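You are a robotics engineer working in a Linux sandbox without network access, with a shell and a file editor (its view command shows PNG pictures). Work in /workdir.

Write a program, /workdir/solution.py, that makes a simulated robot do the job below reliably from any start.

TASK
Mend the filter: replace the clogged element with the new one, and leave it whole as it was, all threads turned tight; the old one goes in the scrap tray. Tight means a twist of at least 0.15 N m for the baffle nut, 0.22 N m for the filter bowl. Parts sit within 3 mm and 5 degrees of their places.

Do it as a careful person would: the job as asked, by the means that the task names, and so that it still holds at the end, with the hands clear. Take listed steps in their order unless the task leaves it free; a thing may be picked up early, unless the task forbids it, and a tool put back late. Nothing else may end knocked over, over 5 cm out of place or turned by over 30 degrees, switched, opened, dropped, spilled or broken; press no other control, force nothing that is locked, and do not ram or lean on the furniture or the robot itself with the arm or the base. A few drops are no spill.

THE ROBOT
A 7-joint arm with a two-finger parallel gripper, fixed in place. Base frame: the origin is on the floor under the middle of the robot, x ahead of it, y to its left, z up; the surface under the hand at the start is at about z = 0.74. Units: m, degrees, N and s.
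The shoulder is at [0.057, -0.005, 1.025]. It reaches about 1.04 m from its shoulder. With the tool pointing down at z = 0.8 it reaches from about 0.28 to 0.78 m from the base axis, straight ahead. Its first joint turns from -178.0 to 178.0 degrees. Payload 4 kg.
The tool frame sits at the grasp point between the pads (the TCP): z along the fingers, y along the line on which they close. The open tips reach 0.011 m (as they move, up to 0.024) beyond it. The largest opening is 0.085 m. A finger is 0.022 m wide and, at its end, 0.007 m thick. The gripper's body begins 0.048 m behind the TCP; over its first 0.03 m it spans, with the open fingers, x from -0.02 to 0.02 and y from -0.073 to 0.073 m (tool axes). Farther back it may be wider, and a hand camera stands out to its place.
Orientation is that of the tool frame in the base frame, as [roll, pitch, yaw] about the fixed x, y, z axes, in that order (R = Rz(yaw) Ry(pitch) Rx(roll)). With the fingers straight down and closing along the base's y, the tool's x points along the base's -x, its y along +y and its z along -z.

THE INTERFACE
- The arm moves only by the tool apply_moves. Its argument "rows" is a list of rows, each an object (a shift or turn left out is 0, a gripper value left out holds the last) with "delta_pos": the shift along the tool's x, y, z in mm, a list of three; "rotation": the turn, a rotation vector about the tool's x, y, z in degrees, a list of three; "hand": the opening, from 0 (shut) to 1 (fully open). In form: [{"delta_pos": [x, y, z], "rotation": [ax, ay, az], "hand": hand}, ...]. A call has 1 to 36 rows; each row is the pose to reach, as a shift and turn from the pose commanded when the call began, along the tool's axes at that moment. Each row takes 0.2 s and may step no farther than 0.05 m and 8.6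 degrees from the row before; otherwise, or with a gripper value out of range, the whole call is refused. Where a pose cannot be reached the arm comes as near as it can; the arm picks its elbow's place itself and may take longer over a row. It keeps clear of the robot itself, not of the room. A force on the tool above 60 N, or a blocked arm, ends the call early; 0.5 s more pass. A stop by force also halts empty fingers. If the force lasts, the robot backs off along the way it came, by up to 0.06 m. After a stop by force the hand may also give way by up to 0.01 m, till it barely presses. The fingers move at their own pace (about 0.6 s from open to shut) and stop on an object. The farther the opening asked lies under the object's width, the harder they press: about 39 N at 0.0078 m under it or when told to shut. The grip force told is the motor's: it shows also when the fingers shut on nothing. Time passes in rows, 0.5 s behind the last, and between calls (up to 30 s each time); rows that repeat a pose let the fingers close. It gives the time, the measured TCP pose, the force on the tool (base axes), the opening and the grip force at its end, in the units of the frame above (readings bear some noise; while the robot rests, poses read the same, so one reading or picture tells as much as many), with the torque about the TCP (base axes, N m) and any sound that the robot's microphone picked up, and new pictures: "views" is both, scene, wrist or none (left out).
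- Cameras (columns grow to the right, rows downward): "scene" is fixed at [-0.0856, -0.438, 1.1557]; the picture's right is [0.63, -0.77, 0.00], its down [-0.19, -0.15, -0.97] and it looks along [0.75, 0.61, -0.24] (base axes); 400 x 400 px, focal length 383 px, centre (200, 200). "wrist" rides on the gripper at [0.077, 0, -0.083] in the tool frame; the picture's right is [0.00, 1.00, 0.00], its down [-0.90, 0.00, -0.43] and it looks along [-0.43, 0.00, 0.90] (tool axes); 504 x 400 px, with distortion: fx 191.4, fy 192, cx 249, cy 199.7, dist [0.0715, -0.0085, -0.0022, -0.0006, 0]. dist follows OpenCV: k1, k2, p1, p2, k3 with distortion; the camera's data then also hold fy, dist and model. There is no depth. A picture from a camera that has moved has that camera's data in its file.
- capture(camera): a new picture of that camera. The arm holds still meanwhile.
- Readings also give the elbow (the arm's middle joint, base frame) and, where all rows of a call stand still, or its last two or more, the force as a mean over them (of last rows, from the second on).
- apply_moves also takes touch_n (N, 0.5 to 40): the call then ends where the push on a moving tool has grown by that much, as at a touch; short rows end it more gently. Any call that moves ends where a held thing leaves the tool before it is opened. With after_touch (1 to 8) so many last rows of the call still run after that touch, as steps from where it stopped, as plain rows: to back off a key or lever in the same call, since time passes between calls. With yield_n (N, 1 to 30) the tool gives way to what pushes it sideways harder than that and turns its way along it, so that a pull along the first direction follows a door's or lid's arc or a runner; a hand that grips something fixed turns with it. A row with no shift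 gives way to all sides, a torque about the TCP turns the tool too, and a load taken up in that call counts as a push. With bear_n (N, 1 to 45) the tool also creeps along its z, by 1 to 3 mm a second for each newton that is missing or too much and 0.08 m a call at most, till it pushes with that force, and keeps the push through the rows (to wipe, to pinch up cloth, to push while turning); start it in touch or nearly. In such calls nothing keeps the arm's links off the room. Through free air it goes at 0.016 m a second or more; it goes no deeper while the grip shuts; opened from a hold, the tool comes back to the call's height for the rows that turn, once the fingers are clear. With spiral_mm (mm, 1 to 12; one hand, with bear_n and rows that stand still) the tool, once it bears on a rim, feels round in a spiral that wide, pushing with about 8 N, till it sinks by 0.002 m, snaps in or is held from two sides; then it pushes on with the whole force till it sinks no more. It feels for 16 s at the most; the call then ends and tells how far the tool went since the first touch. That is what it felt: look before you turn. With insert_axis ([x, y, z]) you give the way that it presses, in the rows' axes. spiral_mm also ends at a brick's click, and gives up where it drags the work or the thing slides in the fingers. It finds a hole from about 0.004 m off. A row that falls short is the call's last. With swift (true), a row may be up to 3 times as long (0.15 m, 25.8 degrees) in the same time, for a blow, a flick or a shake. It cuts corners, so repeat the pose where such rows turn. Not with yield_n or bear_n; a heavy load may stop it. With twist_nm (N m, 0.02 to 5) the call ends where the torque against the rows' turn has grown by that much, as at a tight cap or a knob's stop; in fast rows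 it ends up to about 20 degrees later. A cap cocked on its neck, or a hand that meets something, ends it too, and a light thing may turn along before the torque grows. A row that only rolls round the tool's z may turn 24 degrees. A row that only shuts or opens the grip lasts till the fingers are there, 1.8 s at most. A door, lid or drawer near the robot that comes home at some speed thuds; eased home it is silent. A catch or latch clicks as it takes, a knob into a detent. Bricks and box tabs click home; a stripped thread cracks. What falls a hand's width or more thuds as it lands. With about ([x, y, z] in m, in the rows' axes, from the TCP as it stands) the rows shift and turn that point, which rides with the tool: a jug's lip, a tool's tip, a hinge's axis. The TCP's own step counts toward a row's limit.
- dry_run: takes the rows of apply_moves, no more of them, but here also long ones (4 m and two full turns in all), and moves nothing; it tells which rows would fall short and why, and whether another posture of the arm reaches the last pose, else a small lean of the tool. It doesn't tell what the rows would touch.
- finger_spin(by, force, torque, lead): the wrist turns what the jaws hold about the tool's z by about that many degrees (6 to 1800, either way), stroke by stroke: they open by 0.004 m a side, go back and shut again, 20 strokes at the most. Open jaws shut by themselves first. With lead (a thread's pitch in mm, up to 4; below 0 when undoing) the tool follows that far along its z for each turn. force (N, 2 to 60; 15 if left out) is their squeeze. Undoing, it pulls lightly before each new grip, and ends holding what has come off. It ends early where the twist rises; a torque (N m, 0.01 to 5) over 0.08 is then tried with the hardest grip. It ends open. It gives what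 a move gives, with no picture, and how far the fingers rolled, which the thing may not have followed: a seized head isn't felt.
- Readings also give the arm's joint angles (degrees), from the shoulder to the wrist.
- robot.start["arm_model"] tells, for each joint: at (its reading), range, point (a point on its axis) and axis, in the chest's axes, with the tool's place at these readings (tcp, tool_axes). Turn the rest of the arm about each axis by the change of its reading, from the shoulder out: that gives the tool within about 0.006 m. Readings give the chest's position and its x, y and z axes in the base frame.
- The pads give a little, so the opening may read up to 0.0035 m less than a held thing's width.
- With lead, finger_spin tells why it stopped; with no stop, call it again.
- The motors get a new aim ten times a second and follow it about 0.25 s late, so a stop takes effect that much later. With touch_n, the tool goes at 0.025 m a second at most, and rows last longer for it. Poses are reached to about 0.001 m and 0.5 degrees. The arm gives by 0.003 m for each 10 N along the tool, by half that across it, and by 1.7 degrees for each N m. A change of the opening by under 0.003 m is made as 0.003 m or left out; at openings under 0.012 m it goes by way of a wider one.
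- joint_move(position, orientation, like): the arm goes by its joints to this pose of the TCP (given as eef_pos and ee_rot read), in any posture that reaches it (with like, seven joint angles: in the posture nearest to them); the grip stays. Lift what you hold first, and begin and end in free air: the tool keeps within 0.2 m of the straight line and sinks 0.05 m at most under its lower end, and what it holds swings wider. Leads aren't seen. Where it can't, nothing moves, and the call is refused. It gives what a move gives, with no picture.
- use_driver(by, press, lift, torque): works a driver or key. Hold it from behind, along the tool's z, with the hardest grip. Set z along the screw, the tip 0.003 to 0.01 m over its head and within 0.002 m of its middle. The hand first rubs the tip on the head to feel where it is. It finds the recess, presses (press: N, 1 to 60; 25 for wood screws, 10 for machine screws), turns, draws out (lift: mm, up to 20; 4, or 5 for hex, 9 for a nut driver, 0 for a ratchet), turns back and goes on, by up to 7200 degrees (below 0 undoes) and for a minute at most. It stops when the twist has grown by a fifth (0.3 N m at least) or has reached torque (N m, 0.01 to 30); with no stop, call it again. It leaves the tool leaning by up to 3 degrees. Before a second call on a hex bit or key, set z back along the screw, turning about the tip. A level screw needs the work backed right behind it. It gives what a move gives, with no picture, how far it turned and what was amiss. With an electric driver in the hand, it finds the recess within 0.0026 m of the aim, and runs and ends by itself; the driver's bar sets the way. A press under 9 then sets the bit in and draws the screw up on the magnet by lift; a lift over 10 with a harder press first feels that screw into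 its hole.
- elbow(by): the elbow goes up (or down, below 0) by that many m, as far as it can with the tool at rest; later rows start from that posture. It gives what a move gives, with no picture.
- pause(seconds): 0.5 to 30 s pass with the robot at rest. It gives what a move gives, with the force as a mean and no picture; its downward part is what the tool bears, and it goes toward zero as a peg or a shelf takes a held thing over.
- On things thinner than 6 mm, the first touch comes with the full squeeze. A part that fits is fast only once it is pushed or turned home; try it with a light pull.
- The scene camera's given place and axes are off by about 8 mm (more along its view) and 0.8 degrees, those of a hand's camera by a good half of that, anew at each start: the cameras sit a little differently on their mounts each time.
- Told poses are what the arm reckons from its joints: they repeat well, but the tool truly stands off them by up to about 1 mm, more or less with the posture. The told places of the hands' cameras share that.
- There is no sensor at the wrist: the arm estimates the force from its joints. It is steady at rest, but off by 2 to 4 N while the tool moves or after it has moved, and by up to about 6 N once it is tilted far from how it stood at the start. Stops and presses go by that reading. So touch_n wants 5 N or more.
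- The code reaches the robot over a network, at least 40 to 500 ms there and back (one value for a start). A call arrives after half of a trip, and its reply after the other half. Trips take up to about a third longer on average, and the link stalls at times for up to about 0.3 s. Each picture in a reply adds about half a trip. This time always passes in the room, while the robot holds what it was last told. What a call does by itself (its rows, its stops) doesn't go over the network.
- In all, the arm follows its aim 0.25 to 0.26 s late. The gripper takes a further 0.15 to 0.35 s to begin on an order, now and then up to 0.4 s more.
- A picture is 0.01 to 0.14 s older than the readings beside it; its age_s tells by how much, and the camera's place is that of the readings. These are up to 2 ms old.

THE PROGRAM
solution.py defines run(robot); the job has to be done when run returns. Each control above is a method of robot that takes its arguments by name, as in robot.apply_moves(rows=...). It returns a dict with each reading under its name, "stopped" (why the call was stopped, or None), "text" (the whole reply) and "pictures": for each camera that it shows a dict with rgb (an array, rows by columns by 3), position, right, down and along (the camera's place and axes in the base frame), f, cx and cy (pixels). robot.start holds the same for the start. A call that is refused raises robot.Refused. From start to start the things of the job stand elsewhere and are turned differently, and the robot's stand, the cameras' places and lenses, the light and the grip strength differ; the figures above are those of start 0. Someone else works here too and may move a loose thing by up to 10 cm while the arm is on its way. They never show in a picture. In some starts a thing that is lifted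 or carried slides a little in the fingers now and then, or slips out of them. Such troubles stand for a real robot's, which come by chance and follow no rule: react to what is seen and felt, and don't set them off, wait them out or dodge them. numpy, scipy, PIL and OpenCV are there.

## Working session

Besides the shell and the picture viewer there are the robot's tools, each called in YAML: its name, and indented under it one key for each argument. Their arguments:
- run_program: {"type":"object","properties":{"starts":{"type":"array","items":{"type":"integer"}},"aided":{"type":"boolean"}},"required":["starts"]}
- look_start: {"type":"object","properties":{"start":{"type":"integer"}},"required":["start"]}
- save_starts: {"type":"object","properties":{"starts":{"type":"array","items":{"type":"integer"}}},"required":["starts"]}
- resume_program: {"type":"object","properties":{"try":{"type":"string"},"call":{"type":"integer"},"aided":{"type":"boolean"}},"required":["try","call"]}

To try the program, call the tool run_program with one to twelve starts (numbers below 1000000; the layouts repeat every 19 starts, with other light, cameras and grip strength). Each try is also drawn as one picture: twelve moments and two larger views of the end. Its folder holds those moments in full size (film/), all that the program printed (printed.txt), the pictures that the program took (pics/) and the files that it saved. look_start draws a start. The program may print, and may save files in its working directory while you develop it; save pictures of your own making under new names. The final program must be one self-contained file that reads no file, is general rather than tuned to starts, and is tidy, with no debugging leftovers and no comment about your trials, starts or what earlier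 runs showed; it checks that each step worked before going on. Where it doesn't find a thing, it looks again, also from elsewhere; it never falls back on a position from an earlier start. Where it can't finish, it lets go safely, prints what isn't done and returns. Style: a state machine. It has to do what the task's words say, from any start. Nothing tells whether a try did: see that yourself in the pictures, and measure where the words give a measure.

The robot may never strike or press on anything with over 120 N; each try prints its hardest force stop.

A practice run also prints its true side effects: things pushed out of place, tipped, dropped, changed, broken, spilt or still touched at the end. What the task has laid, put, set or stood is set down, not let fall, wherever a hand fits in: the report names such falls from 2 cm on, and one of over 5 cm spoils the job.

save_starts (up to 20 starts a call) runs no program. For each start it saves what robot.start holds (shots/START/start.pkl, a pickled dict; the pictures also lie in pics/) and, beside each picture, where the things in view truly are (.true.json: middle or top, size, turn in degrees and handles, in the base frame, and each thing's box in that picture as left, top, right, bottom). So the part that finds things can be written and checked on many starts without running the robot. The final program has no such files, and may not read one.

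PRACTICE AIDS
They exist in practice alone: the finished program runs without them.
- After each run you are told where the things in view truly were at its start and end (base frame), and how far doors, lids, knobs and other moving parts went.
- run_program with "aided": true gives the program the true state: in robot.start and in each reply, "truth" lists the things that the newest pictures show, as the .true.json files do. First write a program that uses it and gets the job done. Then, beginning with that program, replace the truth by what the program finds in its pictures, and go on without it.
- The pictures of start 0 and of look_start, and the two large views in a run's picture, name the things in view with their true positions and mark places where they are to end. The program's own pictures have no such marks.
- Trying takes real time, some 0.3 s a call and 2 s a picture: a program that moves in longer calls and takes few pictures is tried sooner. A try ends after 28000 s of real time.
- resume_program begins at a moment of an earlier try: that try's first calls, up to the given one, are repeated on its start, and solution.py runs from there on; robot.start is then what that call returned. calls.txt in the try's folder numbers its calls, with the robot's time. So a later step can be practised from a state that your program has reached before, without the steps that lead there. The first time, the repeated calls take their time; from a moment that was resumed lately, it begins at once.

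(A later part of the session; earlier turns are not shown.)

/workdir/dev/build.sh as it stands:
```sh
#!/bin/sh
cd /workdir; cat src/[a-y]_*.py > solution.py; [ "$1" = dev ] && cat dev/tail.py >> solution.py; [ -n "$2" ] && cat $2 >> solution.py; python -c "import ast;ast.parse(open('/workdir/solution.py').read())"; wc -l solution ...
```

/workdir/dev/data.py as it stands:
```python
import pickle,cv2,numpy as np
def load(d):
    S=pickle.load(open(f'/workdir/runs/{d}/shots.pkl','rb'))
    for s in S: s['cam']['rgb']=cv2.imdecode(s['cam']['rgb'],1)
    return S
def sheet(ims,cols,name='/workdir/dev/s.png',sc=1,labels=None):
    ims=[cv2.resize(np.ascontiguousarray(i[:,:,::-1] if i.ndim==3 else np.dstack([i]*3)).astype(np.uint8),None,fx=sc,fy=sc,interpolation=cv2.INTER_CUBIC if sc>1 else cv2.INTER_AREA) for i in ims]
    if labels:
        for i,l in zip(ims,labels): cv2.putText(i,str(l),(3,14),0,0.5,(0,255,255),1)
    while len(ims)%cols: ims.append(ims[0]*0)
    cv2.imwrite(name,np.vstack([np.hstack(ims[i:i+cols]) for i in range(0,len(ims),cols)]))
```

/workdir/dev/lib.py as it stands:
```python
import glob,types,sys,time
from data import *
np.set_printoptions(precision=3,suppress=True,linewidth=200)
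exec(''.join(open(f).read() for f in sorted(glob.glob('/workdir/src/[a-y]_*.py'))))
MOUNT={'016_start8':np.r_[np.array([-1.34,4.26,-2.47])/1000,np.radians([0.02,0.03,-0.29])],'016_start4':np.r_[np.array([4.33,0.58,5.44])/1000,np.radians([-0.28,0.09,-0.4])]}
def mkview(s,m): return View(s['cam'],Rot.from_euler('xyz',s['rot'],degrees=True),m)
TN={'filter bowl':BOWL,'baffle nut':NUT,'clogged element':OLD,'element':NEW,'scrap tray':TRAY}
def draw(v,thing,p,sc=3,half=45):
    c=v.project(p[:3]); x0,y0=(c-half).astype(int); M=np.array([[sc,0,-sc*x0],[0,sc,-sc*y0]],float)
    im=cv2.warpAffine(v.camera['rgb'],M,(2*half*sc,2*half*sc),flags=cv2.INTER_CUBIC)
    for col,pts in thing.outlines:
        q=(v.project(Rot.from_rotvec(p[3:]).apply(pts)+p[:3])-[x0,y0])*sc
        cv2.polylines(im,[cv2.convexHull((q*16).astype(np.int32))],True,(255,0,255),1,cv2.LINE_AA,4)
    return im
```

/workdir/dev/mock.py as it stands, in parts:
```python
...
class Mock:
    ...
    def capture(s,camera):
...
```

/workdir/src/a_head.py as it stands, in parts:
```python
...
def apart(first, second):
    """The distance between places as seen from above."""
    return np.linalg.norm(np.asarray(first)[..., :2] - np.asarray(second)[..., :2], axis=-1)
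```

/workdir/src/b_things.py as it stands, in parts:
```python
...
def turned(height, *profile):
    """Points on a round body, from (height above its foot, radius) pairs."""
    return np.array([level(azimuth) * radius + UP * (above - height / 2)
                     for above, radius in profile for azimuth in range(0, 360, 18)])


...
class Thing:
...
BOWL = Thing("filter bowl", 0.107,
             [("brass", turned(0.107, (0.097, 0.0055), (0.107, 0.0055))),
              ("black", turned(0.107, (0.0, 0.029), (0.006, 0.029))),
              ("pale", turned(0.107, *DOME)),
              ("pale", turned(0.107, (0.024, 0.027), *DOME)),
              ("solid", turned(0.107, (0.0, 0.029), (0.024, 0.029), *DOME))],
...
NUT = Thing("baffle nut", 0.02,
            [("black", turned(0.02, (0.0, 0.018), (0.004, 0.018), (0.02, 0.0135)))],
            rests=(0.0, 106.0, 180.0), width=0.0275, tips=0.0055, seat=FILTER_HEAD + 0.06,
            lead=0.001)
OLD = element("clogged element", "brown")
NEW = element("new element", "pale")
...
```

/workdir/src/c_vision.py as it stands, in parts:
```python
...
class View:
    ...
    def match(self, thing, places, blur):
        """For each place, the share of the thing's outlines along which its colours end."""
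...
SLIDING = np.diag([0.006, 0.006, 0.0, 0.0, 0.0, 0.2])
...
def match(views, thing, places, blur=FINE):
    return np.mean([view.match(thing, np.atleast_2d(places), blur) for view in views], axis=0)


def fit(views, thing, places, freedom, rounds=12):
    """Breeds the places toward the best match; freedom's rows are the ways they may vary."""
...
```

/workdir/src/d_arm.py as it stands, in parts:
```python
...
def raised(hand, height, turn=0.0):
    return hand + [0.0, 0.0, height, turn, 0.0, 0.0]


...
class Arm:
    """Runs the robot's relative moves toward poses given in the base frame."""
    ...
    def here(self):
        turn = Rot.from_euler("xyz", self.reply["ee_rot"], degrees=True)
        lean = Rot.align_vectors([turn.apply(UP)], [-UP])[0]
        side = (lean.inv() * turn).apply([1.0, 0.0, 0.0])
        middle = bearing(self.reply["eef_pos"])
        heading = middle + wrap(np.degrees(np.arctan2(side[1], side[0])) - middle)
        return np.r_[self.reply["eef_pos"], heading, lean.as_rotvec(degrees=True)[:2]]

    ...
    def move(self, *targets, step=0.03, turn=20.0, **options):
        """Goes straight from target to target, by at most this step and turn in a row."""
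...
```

```bash
cd /workdir; sed -n 198,212p runs/019_start18/log.txt | cut -c1-200; grep -n "finger_force\|Fingers" runs/019_start18/printed.txt | head -3; sed -n 320,332p runs/019_start18/log.txt | cut -c1-200;  sed -n 124,200p runs/019_start13/log.txt | cut -c1-200 | grep -v "fingers<"
```

```text
195 479 let_go [600.9, -90.4, 777.5, 95.6, -0.0, 0.0] F[2.2, -0.7, 1.5] Tz0.56 op0.0287 j[-36, 83, 37, 54, 78] ["stopped in row 2: the force on the tool changed by as much as was asked; the commanded 
196 481 fingers<let_go [600.8, -90.3, 777.6, 95.6, -0.0, 0.1] F[2.1, -0.8, 1.3] Tz0.55 op0.0511 j[-36, 83, 37, 54, 78] 
197 482 let_go [599.4, -90.1, 867.7, 95.7, -0.1, -0.2] F[3.6, -0.3, -0.6] Tz0.17 op0.0511 j[-40, 79, 32, 64, 82] 
198 484 fingers<let_go [599.5, -90.0, 867.3, 95.7, -0.1, -0.1] F[3.6, -0.1, -0.4] Tz0.17 op0.0851 j[-40, 79, 32, 64, 82] 
199 486 travel<look_at<locate [717.6, -96.4, 931.5, 96.7, 0.1, -0.3] F[-0.4, -0.6, -1.4] Tz0.31 op0.0851 j[-37, 36, 31, 90, 94] 
200 486 look<look_at<locate [717.6, -96.4, 931.5, 96.7, 0.1, -0.3] SHOT27 {'element': ([0.601, -0.092, 0.765], 0), 'baffle ': ([0.619, -0.172, 0.75], 0), 'filter ': ([0.62, -0.01, 0.793], 0), 'clogged
201 495 travel<look_at<locate [598.2, -91.7, 899.7, -144.5, -0.1, -0.3] F[3.4, 0.5, -2.6] Tz0.25 op0.0851 j[13, 79, -9, 63, -128] 
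202 495 look<look_at<locate [598.2, -91.7, 899.7, -144.5, -0.1, -0.3] SHOT28 {'element': ([0.601, -0.092, 0.765], 0), 'baffle ': ([0.619, -0.172, 0.75], 0), 'filter ': ([0.62, -0.01, 0.793], 0), 'clog
203 497 fingers<pick<install [598.2, -91.7, 899.7, -144.5, -0.1, -0.3] F[3.5, 0.5, -2.7] Tz0.26 op0.0851 j[13, 78, -9, 63, -128] 
204 506 travel<pick<install [599.0, -91.0, 827.8, 95.5, 0.0, -0.2] F[1.6, -0.5, 1.1] Tz0.43 op0.0851 j[-46, 81, 41, 62, 76] 
205 506 look<pick<install [599.0, -91.0, 827.8, 95.5, 0.0, -0.2] SHOT29 {'element': ([0.601, -0.092, 0.765], 0), 'baffle ': ([0.619, -0.172, 0.75], 0), 'filter ': ([0.62, -0.01, 0.793], 0)}
206 508 fingers<pick<install [599.1, -91.0, 828.2, 95.5, 0.0, -0.3] F[1.5, -0.6, 1.0] Tz0.42 op0.0532 j[-46, 81, 41, 62, 76] 
207 509 pick<install [599.8, -90.5, 814.7, 95.5, 0.0, -0.3] F[2.2, 0.5, -0.2] Tz0.44 op0.0532 j[-45, 82, 41, 61, 75] 
208 512 pick<install [599.9, -91.0, 789.5, 95.5, 0.0, -0.3] F[2.5, -1.4, -0.2] Tz0.32 op0.0532 j[-44, 83, 43, 58, 74] 
209 513 trim<pick<install [600.8, -90.9, 790.1, 95.5, -0.0, 0.2] F[2.3, 1.5, -3.6] Tz0.08 op0.0532 j[-44, 82, 42, 59, 74] 
314 709 release<install [717.5, -96.7, 890.0, 95.2, 0.1, 0.0] F[1.6, -2.6, -2.8] Tz0.18 op0.0508 j[-44, 41, 38, 86, 89] 
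315 710 fingers<release<install [717.6, -96.8, 889.9, 95.2, 0.1, 0.1] F[1.6, -2.5, -2.9] Tz0.18 op0.0847 j[-44, 41, 38, 86, 89] 
316 712 travel<height_on_filter<install [718.5, -96.3, 886.6, 81.6, -0.2, -0.1] F[2.4, 0.1, -2.1] Tz0.31 op0.0847 j[-41, 41, 36, 84, 76] 
317 712 look<height_on_filter<install [718.5, -96.3, 886.6, 81.6, -0.2, -0.1] SHOT43 {'element': ([0.718, -0.098, 0.817], 0), 'baffle ': ([0.619, -0.172, 0.75], 0), 'filter ': ([0.62, -0.01, 0.793], 0
>>> The new element is not home and tight; it comes off for another go.
318 714 travel<grip_on_filter<take_off [717.8, -96.8, 881.7, 81.6, -0.2, -0.1] F[0.1, -2.4, -0.6] Tz0.2 op0.0847 j[-41, 42, 36, 84, 76] 
319 716 fingers<grip_on_filter<take_off [717.9, -96.8, 881.9, 81.6, -0.2, -0.1] F[0.0, -2.3, -0.5] Tz0.17 op0.0528 j[-41, 42, 36, 84, 76] 
320 719 grip_on_filter<take_off<install [718.1, -96.6, 843.5, 81.6, -0.2, -0.1] F[3.9, -1.3, -1.9] Tz0.41 op0.0528 j[-40, 45, 36, 79, 74] 
321 721 fingers<close_on<grip_on_filter [718.2, -96.6, 843.9, 81.6, -0.2, -0.1] F[3.8, -1.3, -2.0] Tz0.41 op0.029 j[-40, 45, 36, 79, 74] 
322 723 take_off<install [718.2, -96.3, 863.5, 81.6, -0.2, -0.1] F[3.0, 0.7, -3.1] Tz0.09 op0.029 j[-40, 44, 36, 81, 75] 
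323 725 travel<land<set_aside [717.8, -96.5, 918.5, 81.6, -0.2, -0.1] F[1.9, -1.9, 0.2] Tz0.19 op0.029 j[-42, 38, 36, 89, 77] 
324 728 travel<land<set_aside [600.3, -89.7, 809.8, 95.4, 0.0, -0.4] F[2.8, -0.5, 1.1] Tz0.31 op0.0287 j[-44, 82, 41, 60, 75] 
325 730 land<set_aside<install [600.2, -89.7, 809.8, 95.4, 0.0, -0.4] F[2.8, -2.1, 1.6] Tz0.21 op0.0287 j[-44, 82, 41, 60, 75] ["stopped in row 3: the force on the tool changed by as much as was asked
124 288 travel<look_at<locate [657.2, 55.8, 883.8, 79.9, -0.4, 0.1] F[0.3, -0.6, -1.5] Tz0.12 op0.0853 j[-42, 64, 35, 74, 54] 
125 288 look<look_at<locate [657.2, 55.8, 883.8, 79.9, -0.4, 0.1] SHOT17 {'element': ([0.851, 0.001, 0.765], 0), 'baffle ': ([0.58, -0.231, 0.75], 0), 'filter ': ([0.579, -0.05, 0.793], 0), 'clogged':
126 290 travel<look_at<locate [657.3, 54.9, 914.9, 79.9, -0.4, 0.1] F[0.8, 0.5, -0.2] Tz0.2 op0.0853 j[-42, 61, 33, 78, 55] 
127 290 look<look_at<locate [657.3, 54.9, 914.9, 79.9, -0.4, 0.1] SHOT18 {'element': ([0.851, 0.001, 0.765], 0), 'baffle ': ([0.58, -0.231, 0.75], 0), 'filter ': ([0.579, -0.05, 0.793], 0), 'clogged':
128 292 travel<look_at<locate [668.7, 51.3, 880.0, 94.5, -0.5, -0.0] F[1.2, 0.6, -1.5] Tz0.06 op0.0853 j[-44, 61, 37, 76, 68] 
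129 292 look<look_at<locate [668.7, 51.3, 880.0, 94.5, -0.5, -0.0] SHOT19 {'element': ([0.851, 0.001, 0.765], 0), 'baffle ': ([0.58, -0.231, 0.75], 0), 'filter ': ([0.579, -0.05, 0.793], 0), 'clogged'
130 299 travel<look_at<locate [810.2, 25.1, 896.3, -29.6, -7.7, -12.9] F[1.1, -0.3, -1.1] Tz0.12 op0.0853 j[-17, 32, 26, 75, -42] 
131 299 look<look_at<locate [810.2, 25.1, 896.3, -29.6, -7.7, -12.9] SHOT20 {'element': ([0.851, 0.001, 0.765], 0), 'baffle ': ([0.58, -0.231, 0.75], 0), 'filter ': ([0.579, -0.05, 0.793], 0), 'clogge
133 306 travel<pick<install [830.6, 16.0, 853.0, 139.4, -13.0, -15.0] F[-0.1, -0.3, -3.4] Tz0.32 op0.0853 j[-33, 32, 48, 73, 120] 
134 307 trim<pick<install [831.9, 16.8, 853.7, 139.9, -12.9, -15.3] F[1.5, 0.2, -2.3] Tz0.05 op0.0853 j[-33, 32, 48, 73, 120] 
135 307 look<pick<install [831.9, 16.8, 853.7, 139.9, -12.9, -15.3] SHOT21 {'element': ([0.851, 0.001, 0.765], 0), 'filter ': ([0.579, -0.05, 0.793], 0)}
137 310 pick<install [842.5, 8.6, 820.3, 139.9, -12.8, -15.2] F[1.0, 0.8, -0.6] Tz0.08 op0.0533 j[-32, 29, 48, 71, 121] 
138 312 pick<install [849.0, 2.9, 797.3, 139.9, -12.9, -15.3] F[0.6, 0.6, -1.1] Tz0.1 op0.0533 j[-32, 26, 48, 70, 122] 
139 312 trim<pick<install [848.1, 3.4, 796.9, 139.4, -13.0, -15.2] F[1.7, -1.9, -1.8] Tz0.1 op0.0533 j[-32, 27, 48, 70, 122] 
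141 315 travel<land<set_aside [847.5, 3.0, 806.4, 139.5, -13.2, -15.4] F[0.9, 0.1, -2.9] Tz0.37 op0.0295 j[-31, 27, 48, 70, 121] 
142 318 travel<land<set_aside [696.6, 157.9, 810.6, 116.3, -27.8, -13.6] F[0.2, 1.3, -2.1] Tz0.29 op0.0295 j[-22, 58, 53, 73, 65] 
143 321 land<set_aside<install [696.6, 157.9, 796.6, 116.3, -27.8, -13.6] F[1.2, 1.2, -1.2] Tz0.01 op0.0295 j[-21, 58, 53, 72, 64] ["stopped in row 8: the force on the tool changed by as much as was a
145 323 release<land<set_aside [686.3, 180.3, 837.7, 116.4, -27.7, -13.6] F[0.8, -0.3, -1.3] Tz0.16 op0.0511 j[-22, 56, 52, 77, 65] 
147 327 travel<look_at<locate [699.8, 150.2, 879.7, 88.2, 0.1, -0.2] F[0.9, 0.2, -1.7] Tz0.29 op0.0853 j[-33, 46, 28, 80, 63] 
148 327 look<look_at<locate [699.8, 150.2, 879.7, 88.2, 0.1, -0.2] SHOT22 {'element': ([0.704, 0.141, 0.765], 0), 'baffle ': ([0.58, -0.231, 0.75], 0), 'filter ': ([0.579, -0.05, 0.793], 0), 'clogged'
149 334 travel<look_at<locate [703.7, 149.3, 920.6, -122.1, 0.1, -0.3] F[0.1, -1.0, 0.1] Tz0.24 op0.0853 j[7, 41, -6, 84, -133] 
150 334 look<look_at<locate [703.7, 149.3, 920.6, -122.1, 0.1, -0.3] SHOT23 {'element': ([0.704, 0.141, 0.765], 0), 'filter ': ([0.579, -0.05, 0.793], 0), 'clogged': ([0.657, 0.055, 0.769], 0)}
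152 342 travel<pick<install [704.9, 137.5, 831.6, 106.0, 3.9, 0.9] F[0.7, -0.6, -0.1] Tz0.14 op0.0853 j[-38, 48, 30, 76, 81] 
153 343 trim<pick<install [704.8, 137.6, 832.7, 105.9, 3.5, 1.2] F[-0.5, 0.7, -0.4] Tz0.39 op0.0853 j[-38, 47, 30, 76, 81] 
154 343 look<pick<install [704.8, 137.6, 832.7, 105.9, 3.5, 1.2] SHOT24 {'element': ([0.704, 0.141, 0.765], 0), 'filter ': ([0.579, -0.05, 0.793], 0), 'clogged': ([0.657, 0.055, 0.769], 0)}
156 345 pick<install [704.8, 138.6, 819.7, 105.9, 3.5, 1.3] F[0.8, -1.0, -0.9] Tz0.14 op0.0533 j[-37, 48, 31, 75, 81] 
157 347 pick<install [704.0, 140.5, 795.1, 105.9, 3.5, 1.3] F[0.6, 1.5, -0.3] Tz0.27 op0.0533 j[-37, 49, 31, 72, 80] 
159 350 travel<land<set_aside [704.6, 140.5, 803.5, 106.0, 3.5, 1.2] F[-0.1, 0.6, -0.6] Tz0.12 op0.0295 j[-37, 49, 31, 73, 81] 
160 352 travel<land<set_aside [699.9, 150.0, 811.1, 117.9, -0.5, 0.1] F[0.3, -0.4, -1.2] Tz0.12 op0.0295 j[-38, 50, 36, 74, 88] 
161 354 land<set_aside<install [700.2, 150.0, 796.4, 117.9, -0.5, 0.1] F[1.4, -0.5, -1.0] Tz0.17 op0.0295 j[-38, 50, 36, 73, 88] ["stopped in row 8: the force on the tool changed by as much as was ask
163 357 release<land<set_aside [700.6, 150.2, 844.4, 117.9, -0.5, 0.1] F[1.2, -1.2, -0.3] Tz0.17 op0.0511 j[-38, 48, 35, 78, 89] 
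165 360 travel<look_at<locate [700.0, 149.8, 879.8, 88.3, -0.1, -0.1] F[1.5, -1.1, 0.2] Tz0.26 op0.0853 j[-33, 45, 29, 80, 62] 
166 360 look<look_at<locate [700.0, 149.8, 879.8, 88.3, -0.1, -0.1] SHOT25 {'element': ([0.701, 0.146, 0.765], 0), 'baffle ': ([0.58, -0.231, 0.75], 0), 'filter ': ([0.579, -0.05, 0.793], 0), 'clogged
167 367 travel<look_at<locate [701.2, 154.0, 922.6, -121.2, 0.1, -0.3] F[1.1, 0.5, -0.5] Tz0.26 op0.0853 j[4, 41, -3, 84, -133] 
168 367 look<look_at<locate [701.2, 154.0, 922.6, -121.2, 0.1, -0.3] SHOT26 {'element': ([0.701, 0.146, 0.765], 0), 'filter ': ([0.579, -0.05, 0.793], 0), 'clogged': ([0.657, 0.055, 0.769], 0)}
170 375 travel<pick<install [702.7, 142.3, 831.8, 119.1, 3.2, 1.4] F[0.4, 0.2, -0.6] Tz0.31 op0.0853 j[-41, 47, 34, 77, 92] 
171 375 look<pick<install [702.7, 142.3, 831.8, 119.1, 3.2, 1.4] SHOT27 {'element': ([0.701, 0.146, 0.765], 0), 'filter ': ([0.579, -0.05, 0.793], 0), 'clogged': ([0.657, 0.055, 0.769], 0)}
173 378 pick<install [701.7, 143.5, 818.5, 119.1, 3.2, 1.4] F[0.2, -0.1, -1.2] Tz0.11 op0.0533 j[-41, 48, 34, 76, 92] 
174 380 pick<install [701.0, 145.1, 793.8, 119.1, 3.2, 1.4] F[0.0, -0.4, -1.4] Tz0.19 op0.0533 j[-40, 50, 35, 73, 91] 
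176 383 travel<land<set_aside [701.5, 145.1, 802.3, 119.1, 3.2, 1.4] F[-0.2, -0.4, -2.2] Tz0.28 op0.0292 j[-40, 49, 35, 74, 92] 
177 384 travel<land<set_aside [700.1, 150.1, 810.2, 118.6, 0.1, 0.0] F[2.1, 0.4, -1.7] Tz0.23 op0.0292 j[-39, 50, 36, 74, 89] 
178 386 land<set_aside<install [700.4, 149.8, 794.7, 118.6, 0.0, 0.1] F[-0.5, -1.5, -1.6] Tz0.38 op0.0292 j[-38, 51, 36, 72, 88] ["stopped in row 8: the force on the tool changed by as much as was ask
180 388 release<land<set_aside [699.8, 150.1, 843.0, 118.6, 0.2, -0.1] F[0.2, -0.7, -1.1] Tz0.17 op0.0511 j[-39, 49, 35, 77, 90] 
182 392 travel<look_at<locate [699.4, 150.1, 880.5, 88.0, 0.2, -0.2] F[0.8, 0.6, -0.3] Tz0.16 op0.0853 j[-33, 46, 29, 80, 62] 
183 392 look<look_at<locate [699.4, 150.1, 880.5, 88.0, 0.2, -0.2] SHOT28 {'element': ([0.701, 0.148, 0.765], 0), 'baffle ': ([0.58, -0.231, 0.75], 0), 'filter ': ([0.579, -0.05, 0.793], 0), 'clogged'
184 398 travel<look_at<locate [699.9, 153.5, 917.3, -121.6, 0.3, -0.5] F[0.3, 0.4, -0.7] Tz0.14 op0.0853 j[5, 43, -4, 82, -133] 
185 398 look<look_at<locate [699.9, 153.5, 917.3, -121.6, 0.3, -0.5] SHOT29 {'element': ([0.701, 0.148, 0.765], 0), 'filter ': ([0.579, -0.05, 0.793], 0), 'clogged': ([0.657, 0.055, 0.769], 0)}
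187 408 travel<pick<install [701.4, 148.5, 868.1, 22.0, 1.8, 0.8] F[0.1, -1.1, -0.4] Tz0.12 op0.0853 j[-22, 45, 18, 78, 2] 
188 414 travel<pick<install [702.4, 144.3, 831.6, 125.6, 3.2, 1.8] F[0.1, 1.0, -1.3] Tz0.22 op0.0853 j[-41, 46, 34, 78, 99] 
189 415 trim<pick<install [702.6, 144.5, 831.7, 126.1, 2.8, 2.1] F[0.6, 0.3, -0.8] Tz0.02 op0.0853 j[-41, 46, 34, 79, 100] 
190 415 look<pick<install [702.6, 144.5, 831.7, 126.1, 2.8, 2.1] SHOT30 {'element': ([0.701, 0.148, 0.765], 0), 'filter ': ([0.579, -0.05, 0.793], 0), 'clogged': ([0.657, 0.055, 0.769], 0)}
192 417 pick<install [701.9, 145.8, 818.8, 126.1, 2.8, 2.1] F[1.7, 0.0, -0.5] Tz0.28 op0.0533 j[-41, 46, 35, 77, 99] 
193 419 pick<install [700.8, 146.7, 793.9, 126.1, 2.8, 2.1] F[0.8, -1.0, -1.8] Tz0.15 op0.0533 j[-40, 48, 35, 74, 99] 
195 422 travel<land<set_aside [701.9, 147.2, 802.7, 126.1, 2.8, 2.1] F[-0.8, -0.6, -2.3] Tz0.18 op0.0295 j[-40, 47, 35, 76, 99] 
196 423 travel<land<set_aside [700.1, 150.7, 810.1, 118.3, -0.1, -0.2] F[0.9, -0.2, -0.7] Tz0.23 op0.0295 j[-37, 51, 35, 73, 88] 
197 425 land<set_aside<install [700.4, 149.9, 794.5, 118.3, -0.1, -0.2] F[0.7, -0.9, -0.6] Tz0.25 op0.0295 j[-37, 51, 35, 72, 88] ["stopped in row 8: the force on the tool changed by as much as was as
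199 428 release<land<set_aside [699.8, 150.5, 843.1, 118.3, -0.1, -0.2] F[1.2, -0.8, -1.0] Tz0.15 op0.0511 j[-37, 49, 34, 77, 90] 
```

```bash
cd /workdir; grep -A22 "^478 " runs/019_start18/log.txt | cut -c1-170 | grep -v "fingers<"; grep -A32 "^234 " runs/019_start16/log.txt | cut -c1-190| grep -v "fingers<regr"; grep -A72 "^156 " runs/019_start16/log.txt | cut -c1-190| grep "tighten<install" | grep -v "fingers<\|regrip<" | tail -8
```

```text
478 1010 put_on<install [718.1, -97.3, 882.3, 116.6, 0.0, -0.1] F[1.7, -1.0, -1.6] Tz0.36 op0.028 j[-41, 42, 36, 84, 111] ["stopped in row 8: the force on the tool change
479 1011 tighten<install [718.1, -97.2, 882.1, 116.6, -0.0, -0.1] F[1.8, -0.9, -0.4] Tz0.38 op0.028 j[-41, 42, 36, 84, 111] 
480 1019 tighten<install [717.5, -97.7, 879.7, -133.4, -0.4, 0.3] F[-0.3, -2.9, 0.8] Tz0.22 op0.028 j[4, 42, -3, 80, -124] 
482 1026 regrip<tighten<install [718.4, -96.5, 879.5, 116.7, -0.1, 0.0] F[2.4, -2.0, -0.9] Tz0.35 op0.042 j[-50, 42, 44, 86, 108] 
484 1029 tighten<install [717.8, -96.8, 879.8, 116.6, -0.2, 0.1] F[2.0, -1.8, 1.3] Tz0.28 op0.0276 j[-50, 42, 44, 86, 108] 
485 1034 tighten<install [717.7, -97.6, 878.9, -133.5, -0.3, 0.1] F[0.2, -0.2, 0.8] Tz0.37 op0.0276 j[-8, 42, 8, 80, -128] 
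487 1041 regrip<tighten<install [718.0, -96.9, 878.5, 116.9, -0.2, -0.1] F[2.9, -1.0, 0.8] Tz0.29 op0.042 j[-60, 42, 53, 88, 105] 
489 1045 tighten<install [717.8, -96.8, 878.7, 116.8, -0.2, -0.1] F[2.2, -1.4, 2.5] Tz0.37 op0.0273 j[-60, 42, 53, 88, 105] 
490 1050 tighten<install [717.7, -97.6, 877.9, -133.6, -0.4, 0.3] F[2.2, -2.4, 2.2] Tz0.33 op0.0273 j[-11, 43, 10, 80, -130] 
492 1057 regrip<tighten<install [718.4, -96.3, 877.3, 116.8, -0.4, 0.3] F[1.3, 0.8, 1.1] Tz0.28 op0.0413 j[-53, 42, 47, 87, 107] 
494 1060 tighten<install [717.9, -96.6, 878.5, 116.7, -0.3, 0.2] F[-0.7, 0.6, 3.4] Tz0.18 op0.028 j[-53, 42, 47, 87, 107] 
495 1066 tighten<install [717.7, -97.6, 877.6, -133.6, -0.3, 0.3] F[0.7, -3.1, 1.7] Tz0.13 op0.028 j[-12, 42, 11, 80, -130] 
497 1073 regrip<tighten<install [718.0, -95.9, 876.9, 116.7, 0.0, 0.1] F[2.2, -0.2, -0.5] Tz0.42 op0.042 j[-54, 42, 47, 87, 107] 
499 1076 tighten<install [717.5, -96.3, 877.7, 116.7, -0.0, 0.5] F[-0.5, 0.8, 1.7] Tz0.46 op0.0276 j[-54, 41, 47, 88, 107] 
500 1082 tighten<install [717.4, -98.1, 876.9, -133.8, -0.1, 0.3] F[2.8, -1.3, 1.7] Tz0.29 op0.0276 j[-14, 42, 12, 80, -130] 
234 600 put_on<install [667.9, -197.8, 873.6, 106.7, -0.1, -0.0] F[0.2, 2.7, 0.2] Tz0.23 op0.0533 j[-67, 52, 58, 87, 98] ["stopped in row 27: the force on the tool changed by as much as was 
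235 602 tighten<install [667.9, -197.8, 873.6, 106.7, -0.1, -0.0] F[-0.3, 2.5, 2.3] Tz0.22 op0.0533 j[-67, 52, 58, 87, 98] 
236 609 tighten<install [668.0, -198.0, 872.3, -143.0, 0.1, -0.1] F[1.1, -0.7, 3.9] Tz0.11 op0.0533 j[-24, 53, 20, 74, -135] 
238 617 regrip<tighten<install [666.9, -198.1, 872.7, 107.1, 0.2, -0.0] F[0.0, 1.7, -0.6] Tz0.15 op0.0684 j[-68, 52, 59, 88, 99] 
239 619 fingers<close_on<regrip [667.7, -197.8, 873.1, 107.0, 0.2, -0.2] F[3.8, 1.0, 0.0] Tz0.16 op0.0536 j[-68, 52, 59, 87, 98] 
240 621 tighten<install [667.7, -197.8, 873.1, 107.0, 0.2, -0.2] F[3.8, 1.0, 1.5] Tz0.11 op0.0536 j[-68, 52, 59, 87, 98] 
241 626 tighten<install [667.8, -198.0, 871.9, -142.8, 0.1, -0.1] F[5.3, 0.7, 2.5] Tz0.2 op0.0536 j[-20, 53, 17, 74, -133] 
243 634 regrip<tighten<install [666.6, -198.1, 872.0, 107.3, 0.1, 0.0] F[-1.0, 0.7, -0.6] Tz0.04 op0.0676 j[-65, 52, 56, 86, 100] 
244 636 fingers<close_on<regrip [667.8, -197.7, 872.6, 107.2, 0.3, -0.1] F[2.5, -0.1, 0.4] Tz0.03 op0.0536 j[-65, 52, 56, 86, 100] 
245 637 tighten<install [667.8, -197.7, 872.7, 107.2, 0.3, -0.1] F[2.2, 0.1, 1.8] Tz0.02 op0.0536 j[-65, 52, 56, 86, 100] 
246 643 tighten<install [667.8, -197.8, 870.7, -142.6, 0.1, -0.3] F[2.3, 1.1, 2.3] Tz0.05 op0.0536 j[-22, 53, 18, 74, -134] 
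248 650 regrip<tighten<install [667.0, -198.1, 870.7, 107.2, 0.1, 0.1] F[-0.9, 2.2, -1.4] Tz0.1 op0.0681 j[-67, 52, 58, 87, 99] 
249 652 fingers<close_on<regrip [667.7, -197.7, 870.9, 107.1, 0.2, -0.2] F[4.3, 1.8, -1.4] Tz0.08 op0.0536 j[-67, 52, 58, 87, 99] 
250 654 tighten<install [667.7, -197.7, 870.9, 107.1, 0.0, -0.1] F[3.3, 1.9, 0.8] Tz0.09 op0.0536 j[-67, 52, 58, 87, 99] 
251 659 tighten<install [667.8, -198.2, 869.6, -142.9, 0.0, -0.2] F[0.8, 1.5, 2.9] Tz0.13 op0.0536 j[-23, 53, 20, 74, -135] 
253 666 regrip<tighten<install [666.9, -197.5, 869.7, 107.2, 0.1, 0.0] F[1.0, 0.6, -0.1] Tz0.22 op0.0681 j[-68, 52, 59, 87, 98] 
254 668 fingers<close_on<regrip [667.8, -197.6, 870.2, 107.1, 0.1, -0.2] F[2.8, 1.6, 1.3] Tz0.13 op0.0536 j[-68, 52, 59, 87, 98] 
255 669 tighten<install [667.8, -197.6, 870.2, 107.1, 0.1, -0.2] F[2.5, 1.7, 2.8] Tz0.12 op0.0536 j[-68, 52, 59, 87, 98] 
256 672 tighten<install [667.4, -198.2, 869.2, 18.3, 0.2, 0.1] F[-0.3, 2.3, -0.7] Tz-0.24 op0.0533 j[-50, 52, 43, 81, 16] ['stopped in row 9: the torque grew by the amount asked; the command
258 675 regrip<tighten<install [667.6, -198.1, 869.4, 18.8, 0.2, 0.1] F[0.9, 2.0, -1.1] Tz0.04 op0.0684 j[-50, 52, 43, 81, 16] 
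259 677 fingers<close_on<regrip [667.5, -198.1, 869.7, 18.8, -0.1, -0.1] F[-2.0, 1.6, -1.3] Tz0.13 op0.0533 j[-50, 53, 43, 80, 16] 
260 678 tighten<install [667.5, -198.1, 869.7, 18.8, -0.1, -0.1] F[-2.7, 1.9, 1.4] Tz0.13 op0.0533 j[-50, 53, 43, 80, 16] 
261 680 tighten<install [668.0, -198.0, 869.5, 15.1, -0.2, -0.1] F[0.7, 3.3, 0.2] Tz-0.12 op0.0533 j[-49, 53, 42, 80, 12] ['stopped in row 3: the torque grew by the amount asked; the command
262 681 fingers<release<install [667.9, -198.0, 869.5, 15.6, -0.2, -0.2] F[-0.1, 1.7, 0.2] Tz0.08 op0.0764 j[-49, 53, 42, 80, 13] 
263 683 release<install [667.9, -197.4, 951.7, 15.6, -0.2, -0.2] F[-0.4, 0.8, -0.9] Tz0.13 op0.0764 j[-49, 44, 39, 90, 17] 
264 685 fingers<release<install [667.9, -197.6, 951.5, 15.6, -0.2, -0.2] F[-0.4, 0.8, -0.9] Tz0.13 op0.0853 j[-49, 44, 39, 90, 17] 
265 688 travel<height_on_filter<install [667.2, -198.3, 944.0, 72.2, 0.2, 0.0] F[-0.2, 1.1, 0.3] Tz-0.02 op0.0853 j[-59, 44, 48, 92, 70] 
266 688 look<height_on_filter<install [667.2, -198.3, 944.0, 72.2, 0.2, 0.0] SHOT30 {'element': ([0.668, -0.197, 0.817], 0), 'filter ': ([0.668, -0.198, 0.846], 0), 'clogged': ([0.751, -0.07
197 525 tighten<install [667.9, -198.4, 871.7, 106.9, -0.1, -0.3] F[3.0, 2.1, 3.5] Tz0.12 op0.0276 j[-65, 53, 57, 86, 99] 
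198 530 tighten<install [667.8, -199.1, 870.6, -93.1, 0.1, -0.1] F[2.4, -0.3, -0.1] Tz-0.08 op0.0273 j[-33, 53, 28, 76, -89] ['stopped in row 18: the torque grew by the amount asked; the com
202 536 tighten<install [667.4, -196.8, 871.3, -67.4, 0.0, -0.1] F[-1.2, 0.9, 1.2] Tz0.15 op0.0273 j[-37, 53, 32, 77, -65] 
203 541 tighten<install [668.0, -197.9, 870.0, -127.2, -0.2, -0.2] F[0.8, 0.2, 0.7] Tz0.35 op0.0273 j[-26, 53, 22, 74, -121] 
207 551 tighten<install [667.7, -197.1, 871.9, 107.8, 0.0, -0.1] F[-1.5, 1.9, 3.0] Tz0.2 op0.0276 j[-67, 52, 58, 87, 99] 
208 553 tighten<install [668.4, -196.0, 870.5, 79.0, -0.1, -0.1] F[1.0, 1.5, -0.5] Tz0.02 op0.0273 j[-63, 52, 55, 85, 71] ['stopped in row 3: the torque grew by the amount asked; the command
212 559 tighten<install [668.1, -197.6, 871.6, 79.4, -0.1, -0.3] F[0.9, 1.5, 2.9] Tz-0.09 op0.0273 j[-63, 53, 55, 85, 72] 
213 562 tighten<install [667.9, -198.0, 870.8, 49.8, 0.0, -0.3] F[-0.2, -0.5, 1.1] Tz-0.03 op0.0273 j[-59, 53, 51, 83, 44] ['stopped in row 8: the torque grew by the amount asked; the comman
```

```bash
cd /workdir/dev; cat > t8.py <<'E'
from lib import *
ims=[];labs=[]
for st,idx in ((18,(64,65,66,12)),(13,(22,23,24,28)),(16,(23,24,25,29))):
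    S=load(f'019_start{st}')
    for i in idx:
        s=S[i]; v=mkview(s,s['mount']); thing=NEW if st==13 else BOWL if i==29 else NUT
        n=[k for k,t in TN.items() if t is thing][0]; c=np.r_[s['truth'][n]['centre'],0,0,0]
        sc,p=fit([v],thing,c,0.6*SLIDING); print(st,i,s['tag'],round(sc,2),((p-c)[:3]*1000).round(1))
        ims.append(draw(v,thing,p,4,40)); labs.append(f'{st} {i}')
sheet(ims,4,labels=labs)
E
python t8.py
```

```text
18 64 look<look_at<locate 0.8 [0.1 1.8 0. ]
18 65 look<pick<install 0.8 [0.1 2.  0. ]
18 66 look<put_on<install 0.54 [-0.8  3.3  0. ]
18 12 look<height_on_filter<first_sight 0.76 [0.3 2.5 0. ]
13 22 look<look_at<locate 0.59 [-0.9 -1.   0. ]
13 23 look<look_at<locate 0.69 [1.1 0.7 0. ]
13 24 look<pick<install 0.54 [-1.3 -1.3  0. ]
13 28 look<look_at<locate 0.58 [-1.  -1.4  0. ]
16 23 look<look_at<locate 0.74 [-0.4  0.5  0. ]
16 24 look<pick<install 0.69 [-0.7  1.   0. ]
16 25 look<put_on<install 0.51 [-0.6  1.2  0. ]
16 29 look<put_on<install 0.39 [-1.2  2.   0. ]
```

View /workdir/dev/s.png

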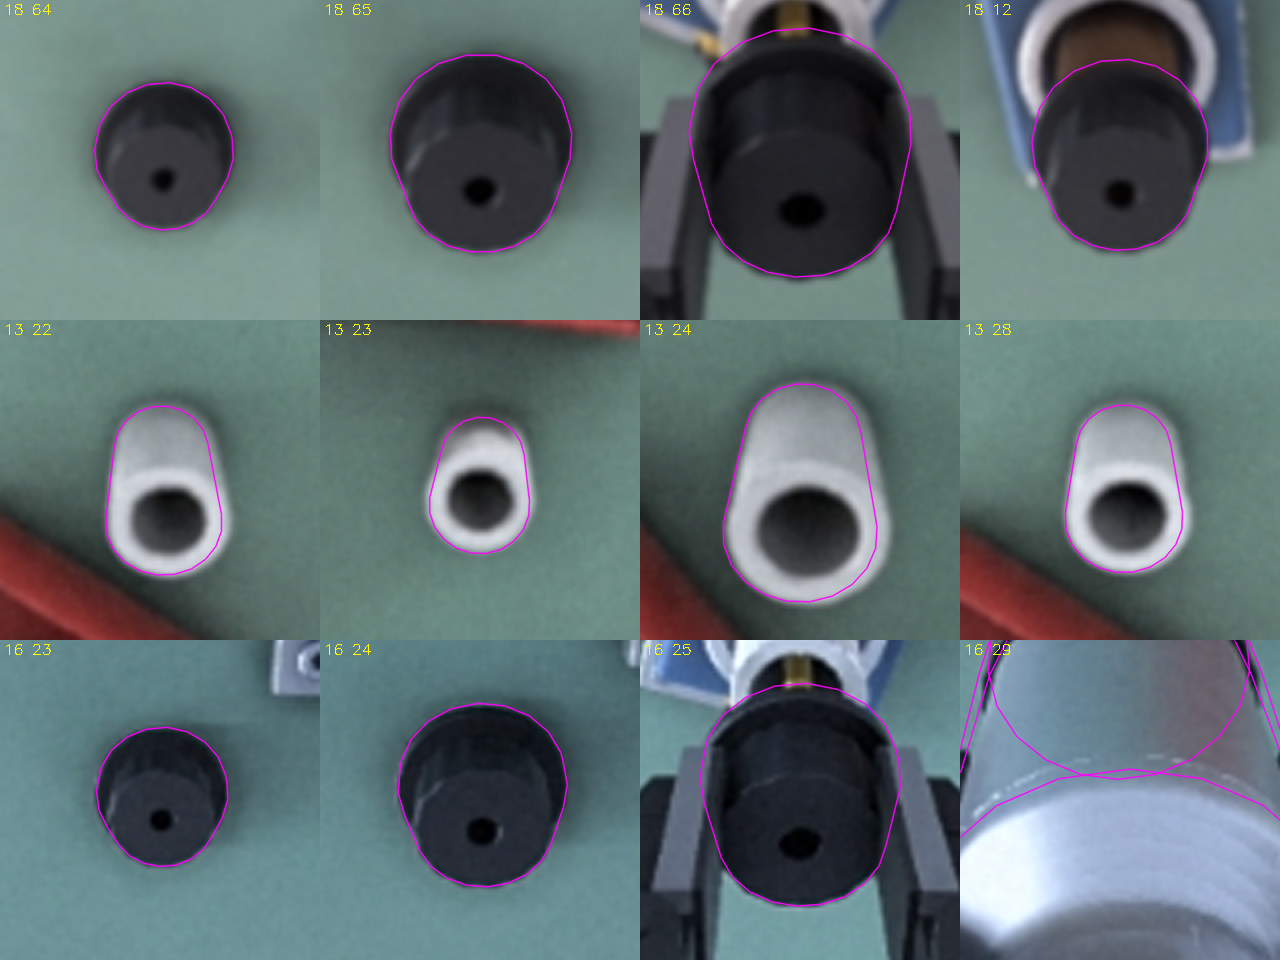

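```bash
cd /workdir; cat > dev/probe_twist.py <<'E'

def run(robot):
    a = Arm(robot); nut = a.opening < 0.04; name = 'baffle nut' if nut else 'filter bowl'
    def show(tag):
        r = a.reply; t = [x for x in robot.capture(camera='wrist')['truth'] if x['name'] == name and 'centre' in x]
        print(tag, round(a.here[3], 1), round(a.here[2]*1000, 1), 'Tz', r['wrist_torque'][2], 'grip', r['finger_force'], {k: v for k, v in t[0].items() if k in ('turn', 'yaw', 'turned')} or t[0] if t else None, [l for l in r['text'].split('\n') if 'heard' in l or 'stopp' in l])
    a.aim = a.here; show('start')
    a.move(raised(a.aim, -0.001, -120 if nut else -30), turn=12); show('pre')
    for i in range(16):
        a.move(raised(a.aim, 0, -8 if nut else -7), turn=4); show(i)
E
dev/build.sh plain dev/probe_twist.py
```

```text
1068 solution.py
```

resume_program:
  try: "019_start16"
  call: 197
  aided: true

```text
start 16: the program ran to its end; ended at 565 s after 35 calls; force stops 0; side effects: filter baffle is still touched; picture: runs/020_start16/film.png
truly, at the start (base frame, m): element middle [0.701, 0.108, 0.765], turned 0.0 degrees; filter bowl middle [0.668, -0.198, 0.846], turned -90.0 degrees; scrap tray top [0.751, -0.076, 0.744], turned -168.0 degrees
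truly, at the end (base frame, m): element middle [0.668, -0.198, 0.817], turned 0.0 degrees; baffle nut middle [0.668, -0.198, 0.852], turned -9.0 degrees; filter bowl middle [0.6, -0.09, 0.793], turned 60.0 degrees; clogged element middle [0.751, -0.077, 0.769], turned -86.0 degrees; scrap tray middle [0.751, -0.076, 0.757], turned -168.0 degrees; air filter leaflet middle [0.977, -0.028, 0.873], turned -84.0 degrees
start 106.9 871.7 Tz 0.12 grip 28.9 {'yaw': 176.0} []
pre -13.0 871.3 Tz 0.19 grip 28.7 {'yaw': 56.0} []
0 -20.9 871.3 Tz 0.26 grip 29.5 {'yaw': 48.0} []
1 -29.0 871.3 Tz 0.2 grip 27.8 {'yaw': 40.0} []
2 -36.9 871.2 Tz 0.08 grip 29.1 {'yaw': 32.0} []
3 -44.7 871.2 Tz 0.09 grip 29.0 {'yaw': 24.0} []
4 -52.6 871.2 Tz 0.23 grip 28.9 {'yaw': 16.0} []
5 -60.4 871.2 Tz 0.4 grip 28.9 {'yaw': 9.0} []
6 -68.5 871.1 Tz 0.42 grip 28.4 {'yaw': 1.0} []
7 -76.4 870.8 Tz 0.38 grip 29.2 {'yaw': 1.0} []
8 -84.8 870.4 Tz 0.15 grip 28.3 {'yaw': 1.0} []
9 -92.3 870.3 Tz 0.46 grip 28.8 {'yaw': -2.0} []
10 -100.3 870.2 Tz 0.47 grip 28.9 {'yaw': -7.0} []
11 -108.5 869.9 Tz 0.34 grip 28.4 {'yaw': -8.0} []
12 -116.5 869.5 Tz 0.3 grip 29.0 {'yaw': -9.0} []
13 -124.8 869.3 Tz 0.19 grip 28.9 {'yaw': -9.0} []
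14 -132.3 869.3 Tz 0.31 grip 28.8 {'yaw': -9.0} []
15 -140.4 869.2 Tz 0.42 grip 29.0 {'yaw': -9.0} []
```

resume_program:
  try: "019_start16"
  call: 255
  aided: true

```text
start 16: the program ran to its end; ended at 708 s after 35 calls; force stops 0; side effects: filter bowl is still touched; picture: runs/021_start16/film.png
truly, at the start (base frame, m): element middle [0.701, 0.108, 0.765], turned 0.0 degrees; filter bowl middle [0.668, -0.198, 0.846], turned -90.0 degrees; scrap tray top [0.751, -0.076, 0.744], turned -168.0 degrees
truly, at the end (base frame, m): filter bowl middle [0.668, -0.198, 0.846], turned 84.0 degrees; clogged element middle [0.751, -0.077, 0.769], turned -86.0 degrees; scrap tray top [0.751, -0.076, 0.744], turned -168.0 degrees; scrap tray middle [0.751, -0.076, 0.757], turned -168.0 degrees; air filter leaflet middle [0.977, -0.028, 0.873], turned -84.0 degrees
start 107.1 863.8 Tz -0.04 grip 28.9 {'yaw': 167.0} []
pre 77.2 863.6 Tz 0.19 grip 29.0 {'yaw': 137.0} []
0 70.2 863.5 Tz 0.18 grip 28.6 {'yaw': 130.0} []
1 63.1 863.5 Tz 0.14 grip 28.9 {'yaw': 123.0} []
2 56.2 863.4 Tz 0.11 grip 28.9 {'yaw': 116.0} []
3 49.2 863.4 Tz 0.13 grip 28.9 {'yaw': 109.0} []
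4 42.6 863.3 Tz 0.26 grip 28.7 {'yaw': 102.0} []
5 35.2 863.3 Tz 0.18 grip 27.8 {'yaw': 100.0} []
6 28.6 863.3 Tz 0.46 grip 27.2 {'yaw': 95.0} []
7 22.0 863.3 Tz 0.47 grip 27.3 {'yaw': 89.0} []
8 15.3 863.2 Tz 0.75 grip 26.7 {'yaw': 84.0} []
9 7.7 862.4 Tz 0.45 grip 29.0 {'yaw': 84.0} []
10 0.5 861.9 Tz 0.3 grip 28.1 {'yaw': 84.0} []
11 -5.8 861.9 Tz 0.66 grip 26.9 {'yaw': 84.0} []
12 -12.9 861.5 Tz 0.45 grip 28.6 {'yaw': 84.0} []
13 -20.5 861.2 Tz 0.41 grip 28.6 {'yaw': 84.0} []
14 -27.5 861.4 Tz 0.21 grip 26.5 {'yaw': 84.0} []
15 -33.9 861.1 Tz 0.58 grip 28.6 {'yaw': 84.0} []
```

```bash
cd /workdir/dev; cat > t9.py <<'E'
from lib import *
from scipy.optimize import minimize
import pickle
AX={8:(.668,-.098),13:(.668,-.148),18:(.718,-.098),1:(.618,-.098),12:(.568,-.198),16:(.668,-.198)}
D={NUT:[],NEW:[],OLD:[]}
for st in AX:
    S=load(f'019_start{st}'); off=S[-1]['axis']-AX[st]; cnt={}
    for i,s in enumerate(S):
        if s['held'] or i<10: continue
        for thing in D:
            n=[k for k,t in TN.items() if t is thing][0]; t=s['truth'].get(n)
            if not t or t['tilt']>0: continue
            c=np.r_[t['centre'],0,0,0]; c[:2]+=off
            if apart(c,s['pos'])>0.012 or s['pos'][2]-c[2]>0.125: continue
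            if any(apart(u['centre'],c)<.01 and u['centre'][2]>c[2] for k,u in s['truth'].items() if k!=n): continue
            key=(thing.name,round(s['pos'][2]-c[2],2),round(c[2],2)); cnt[key]=cnt.get(key,0)+1
            if cnt[key]>2: continue
            D[thing].append((st,i,mkview(s,s['mount']),c,Rot.from_euler('xyz',s['rot'],degrees=True)))
def errs(thing,base,blur=None):
    E=[]
    for st,i,v,c,R in D[base]:
        sc,p=fit([v],thing,c,0.6*SLIDING); E.append([*R.inv().apply(p[:3]-c[:3])[:2]*1000,sc])
    E=np.array(E); return f'n {len(E)} mean {E.mean(0)} sd {E.std(0)} max {abs(E).max(0)[:2]} minscore {E[:,2].min():.2f}'
def nut(x): return Thing('n',0.02,[('black',turned(0.02,(0,x[0]/1000),(0.004,x[0]/1000),(x[2]/1000,x[1]/1000)))])
def el(col): return lambda x: Thing('e',0.05,[(col,turned(0.05,(x[2]/1000,x[0]/1000),(x[1]/1000,x[0]/1000)))])
if __name__=='__main__':
  for base,mk,x0 in ((NUT,nut,[18,13.5,20]),(NEW,el('pale'),[14.5,50,0.1]),(OLD,el('brown'),[14.5,50,0.1])):
    f=lambda x:-np.mean([match([v],mk(x),c)[0] for _,_,v,c,_ in D[base]])
    r=minimize(f,x0,method='Nelder-Mead',options=dict(xatol=.05,fatol=1e-3,initial_simplex=np.vstack([x0,x0+np.eye(3)*.7])))
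    print(base.name,r.x,-r.fun,-f(x0)); print('  old',errs(base,base)); print('  new',errs(mk(r.x),base))
E
python t9.py; grep -c "" /dev/null; grep -A80 "^478 " ../runs/019_start18/log.txt | grep -E "^[0-9]+ [0-9]+ tighten" | cut -c1-80 | awk 'NR%2==0'
```

```text
baffle nut [17.681 12.623 18.888] 0.8379820498988486 0.7415772239544131
  old n 28 mean [0.607 0.135 0.786] sd [0.398 0.34  0.058] max [1.36  0.926] minscore 0.68
  new n 28 mean [0.108 0.129 0.861] sd [0.339 0.319 0.036] max [0.651 0.826] minscore 0.77
new element [15.826 49.587  7.155] 0.7528291145026423 0.5956979023872159
  old n 42 mean [-0.757 -0.303  0.67 ] sd [0.84  0.707 0.113] max [2.605 2.179] minscore 0.50
  new n 42 mean [ 0.011 -0.142  0.802] sd [0.787 0.418 0.112] max [1.69  0.937] minscore 0.55
clogged element [14.542 49.526  5.55 ] 0.8467148123127971 0.803808196398249
  old n 11 mean [-0.47  -0.068  0.831] sd [0.504 0.254 0.022] max [1.598 0.456] minscore 0.79
  new n 11 mean [-0.135 -0.018  0.867] sd [0.522 0.279 0.02 ] max [1.334 0.634] minscore 0.83
0
480 1019 tighten<install [717.5, -97.7, 879.7, -133.4, -0.4, 0.3] F[-0.3, -2.9, 
485 1034 tighten<install [717.7, -97.6, 878.9, -133.5, -0.3, 0.1] F[0.2, -0.2, 0
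490 1050 tighten<install [717.7, -97.6, 877.9, -133.6, -0.4, 0.3] F[2.2, -2.4, 2
495 1066 tighten<install [717.7, -97.6, 877.6, -133.6, -0.3, 0.3] F[0.7, -3.1, 1
500 1082 tighten<install [717.4, -98.1, 876.9, -133.8, -0.1, 0.3] F[2.8, -1.3, 1
505 1101 tighten<install [717.7, -97.6, 876.3, -133.4, -0.1, 0.1] F[1.5, 0.5, 3.
510 1116 tighten<install [717.8, -97.4, 875.4, -133.6, -0.1, 0.3] F[4.3, -5.1, 0
515 1133 tighten<install [717.6, -97.7, 874.7, -133.5, -0.2, 0.3] F[2.6, -1.8, 2
520 1148 tighten<install [717.6, -97.8, 873.5, -133.5, -0.4, 0.1] F[3.9, -2.7, 1
525 1163 tighten<install [718.0, -97.3, 873.0, -70.0, -0.3, -0.1] F[1.5, -1.0, 3
530 1172 tighten<install [718.1, -98.0, 872.5, -70.9, -0.2, -0.1] F[3.7, 0.1, -0
556 1227 tighten<install [717.6, -97.8, 866.5, -133.6, 0.0, 0.0] F[4.2, -3.5, 2.
```

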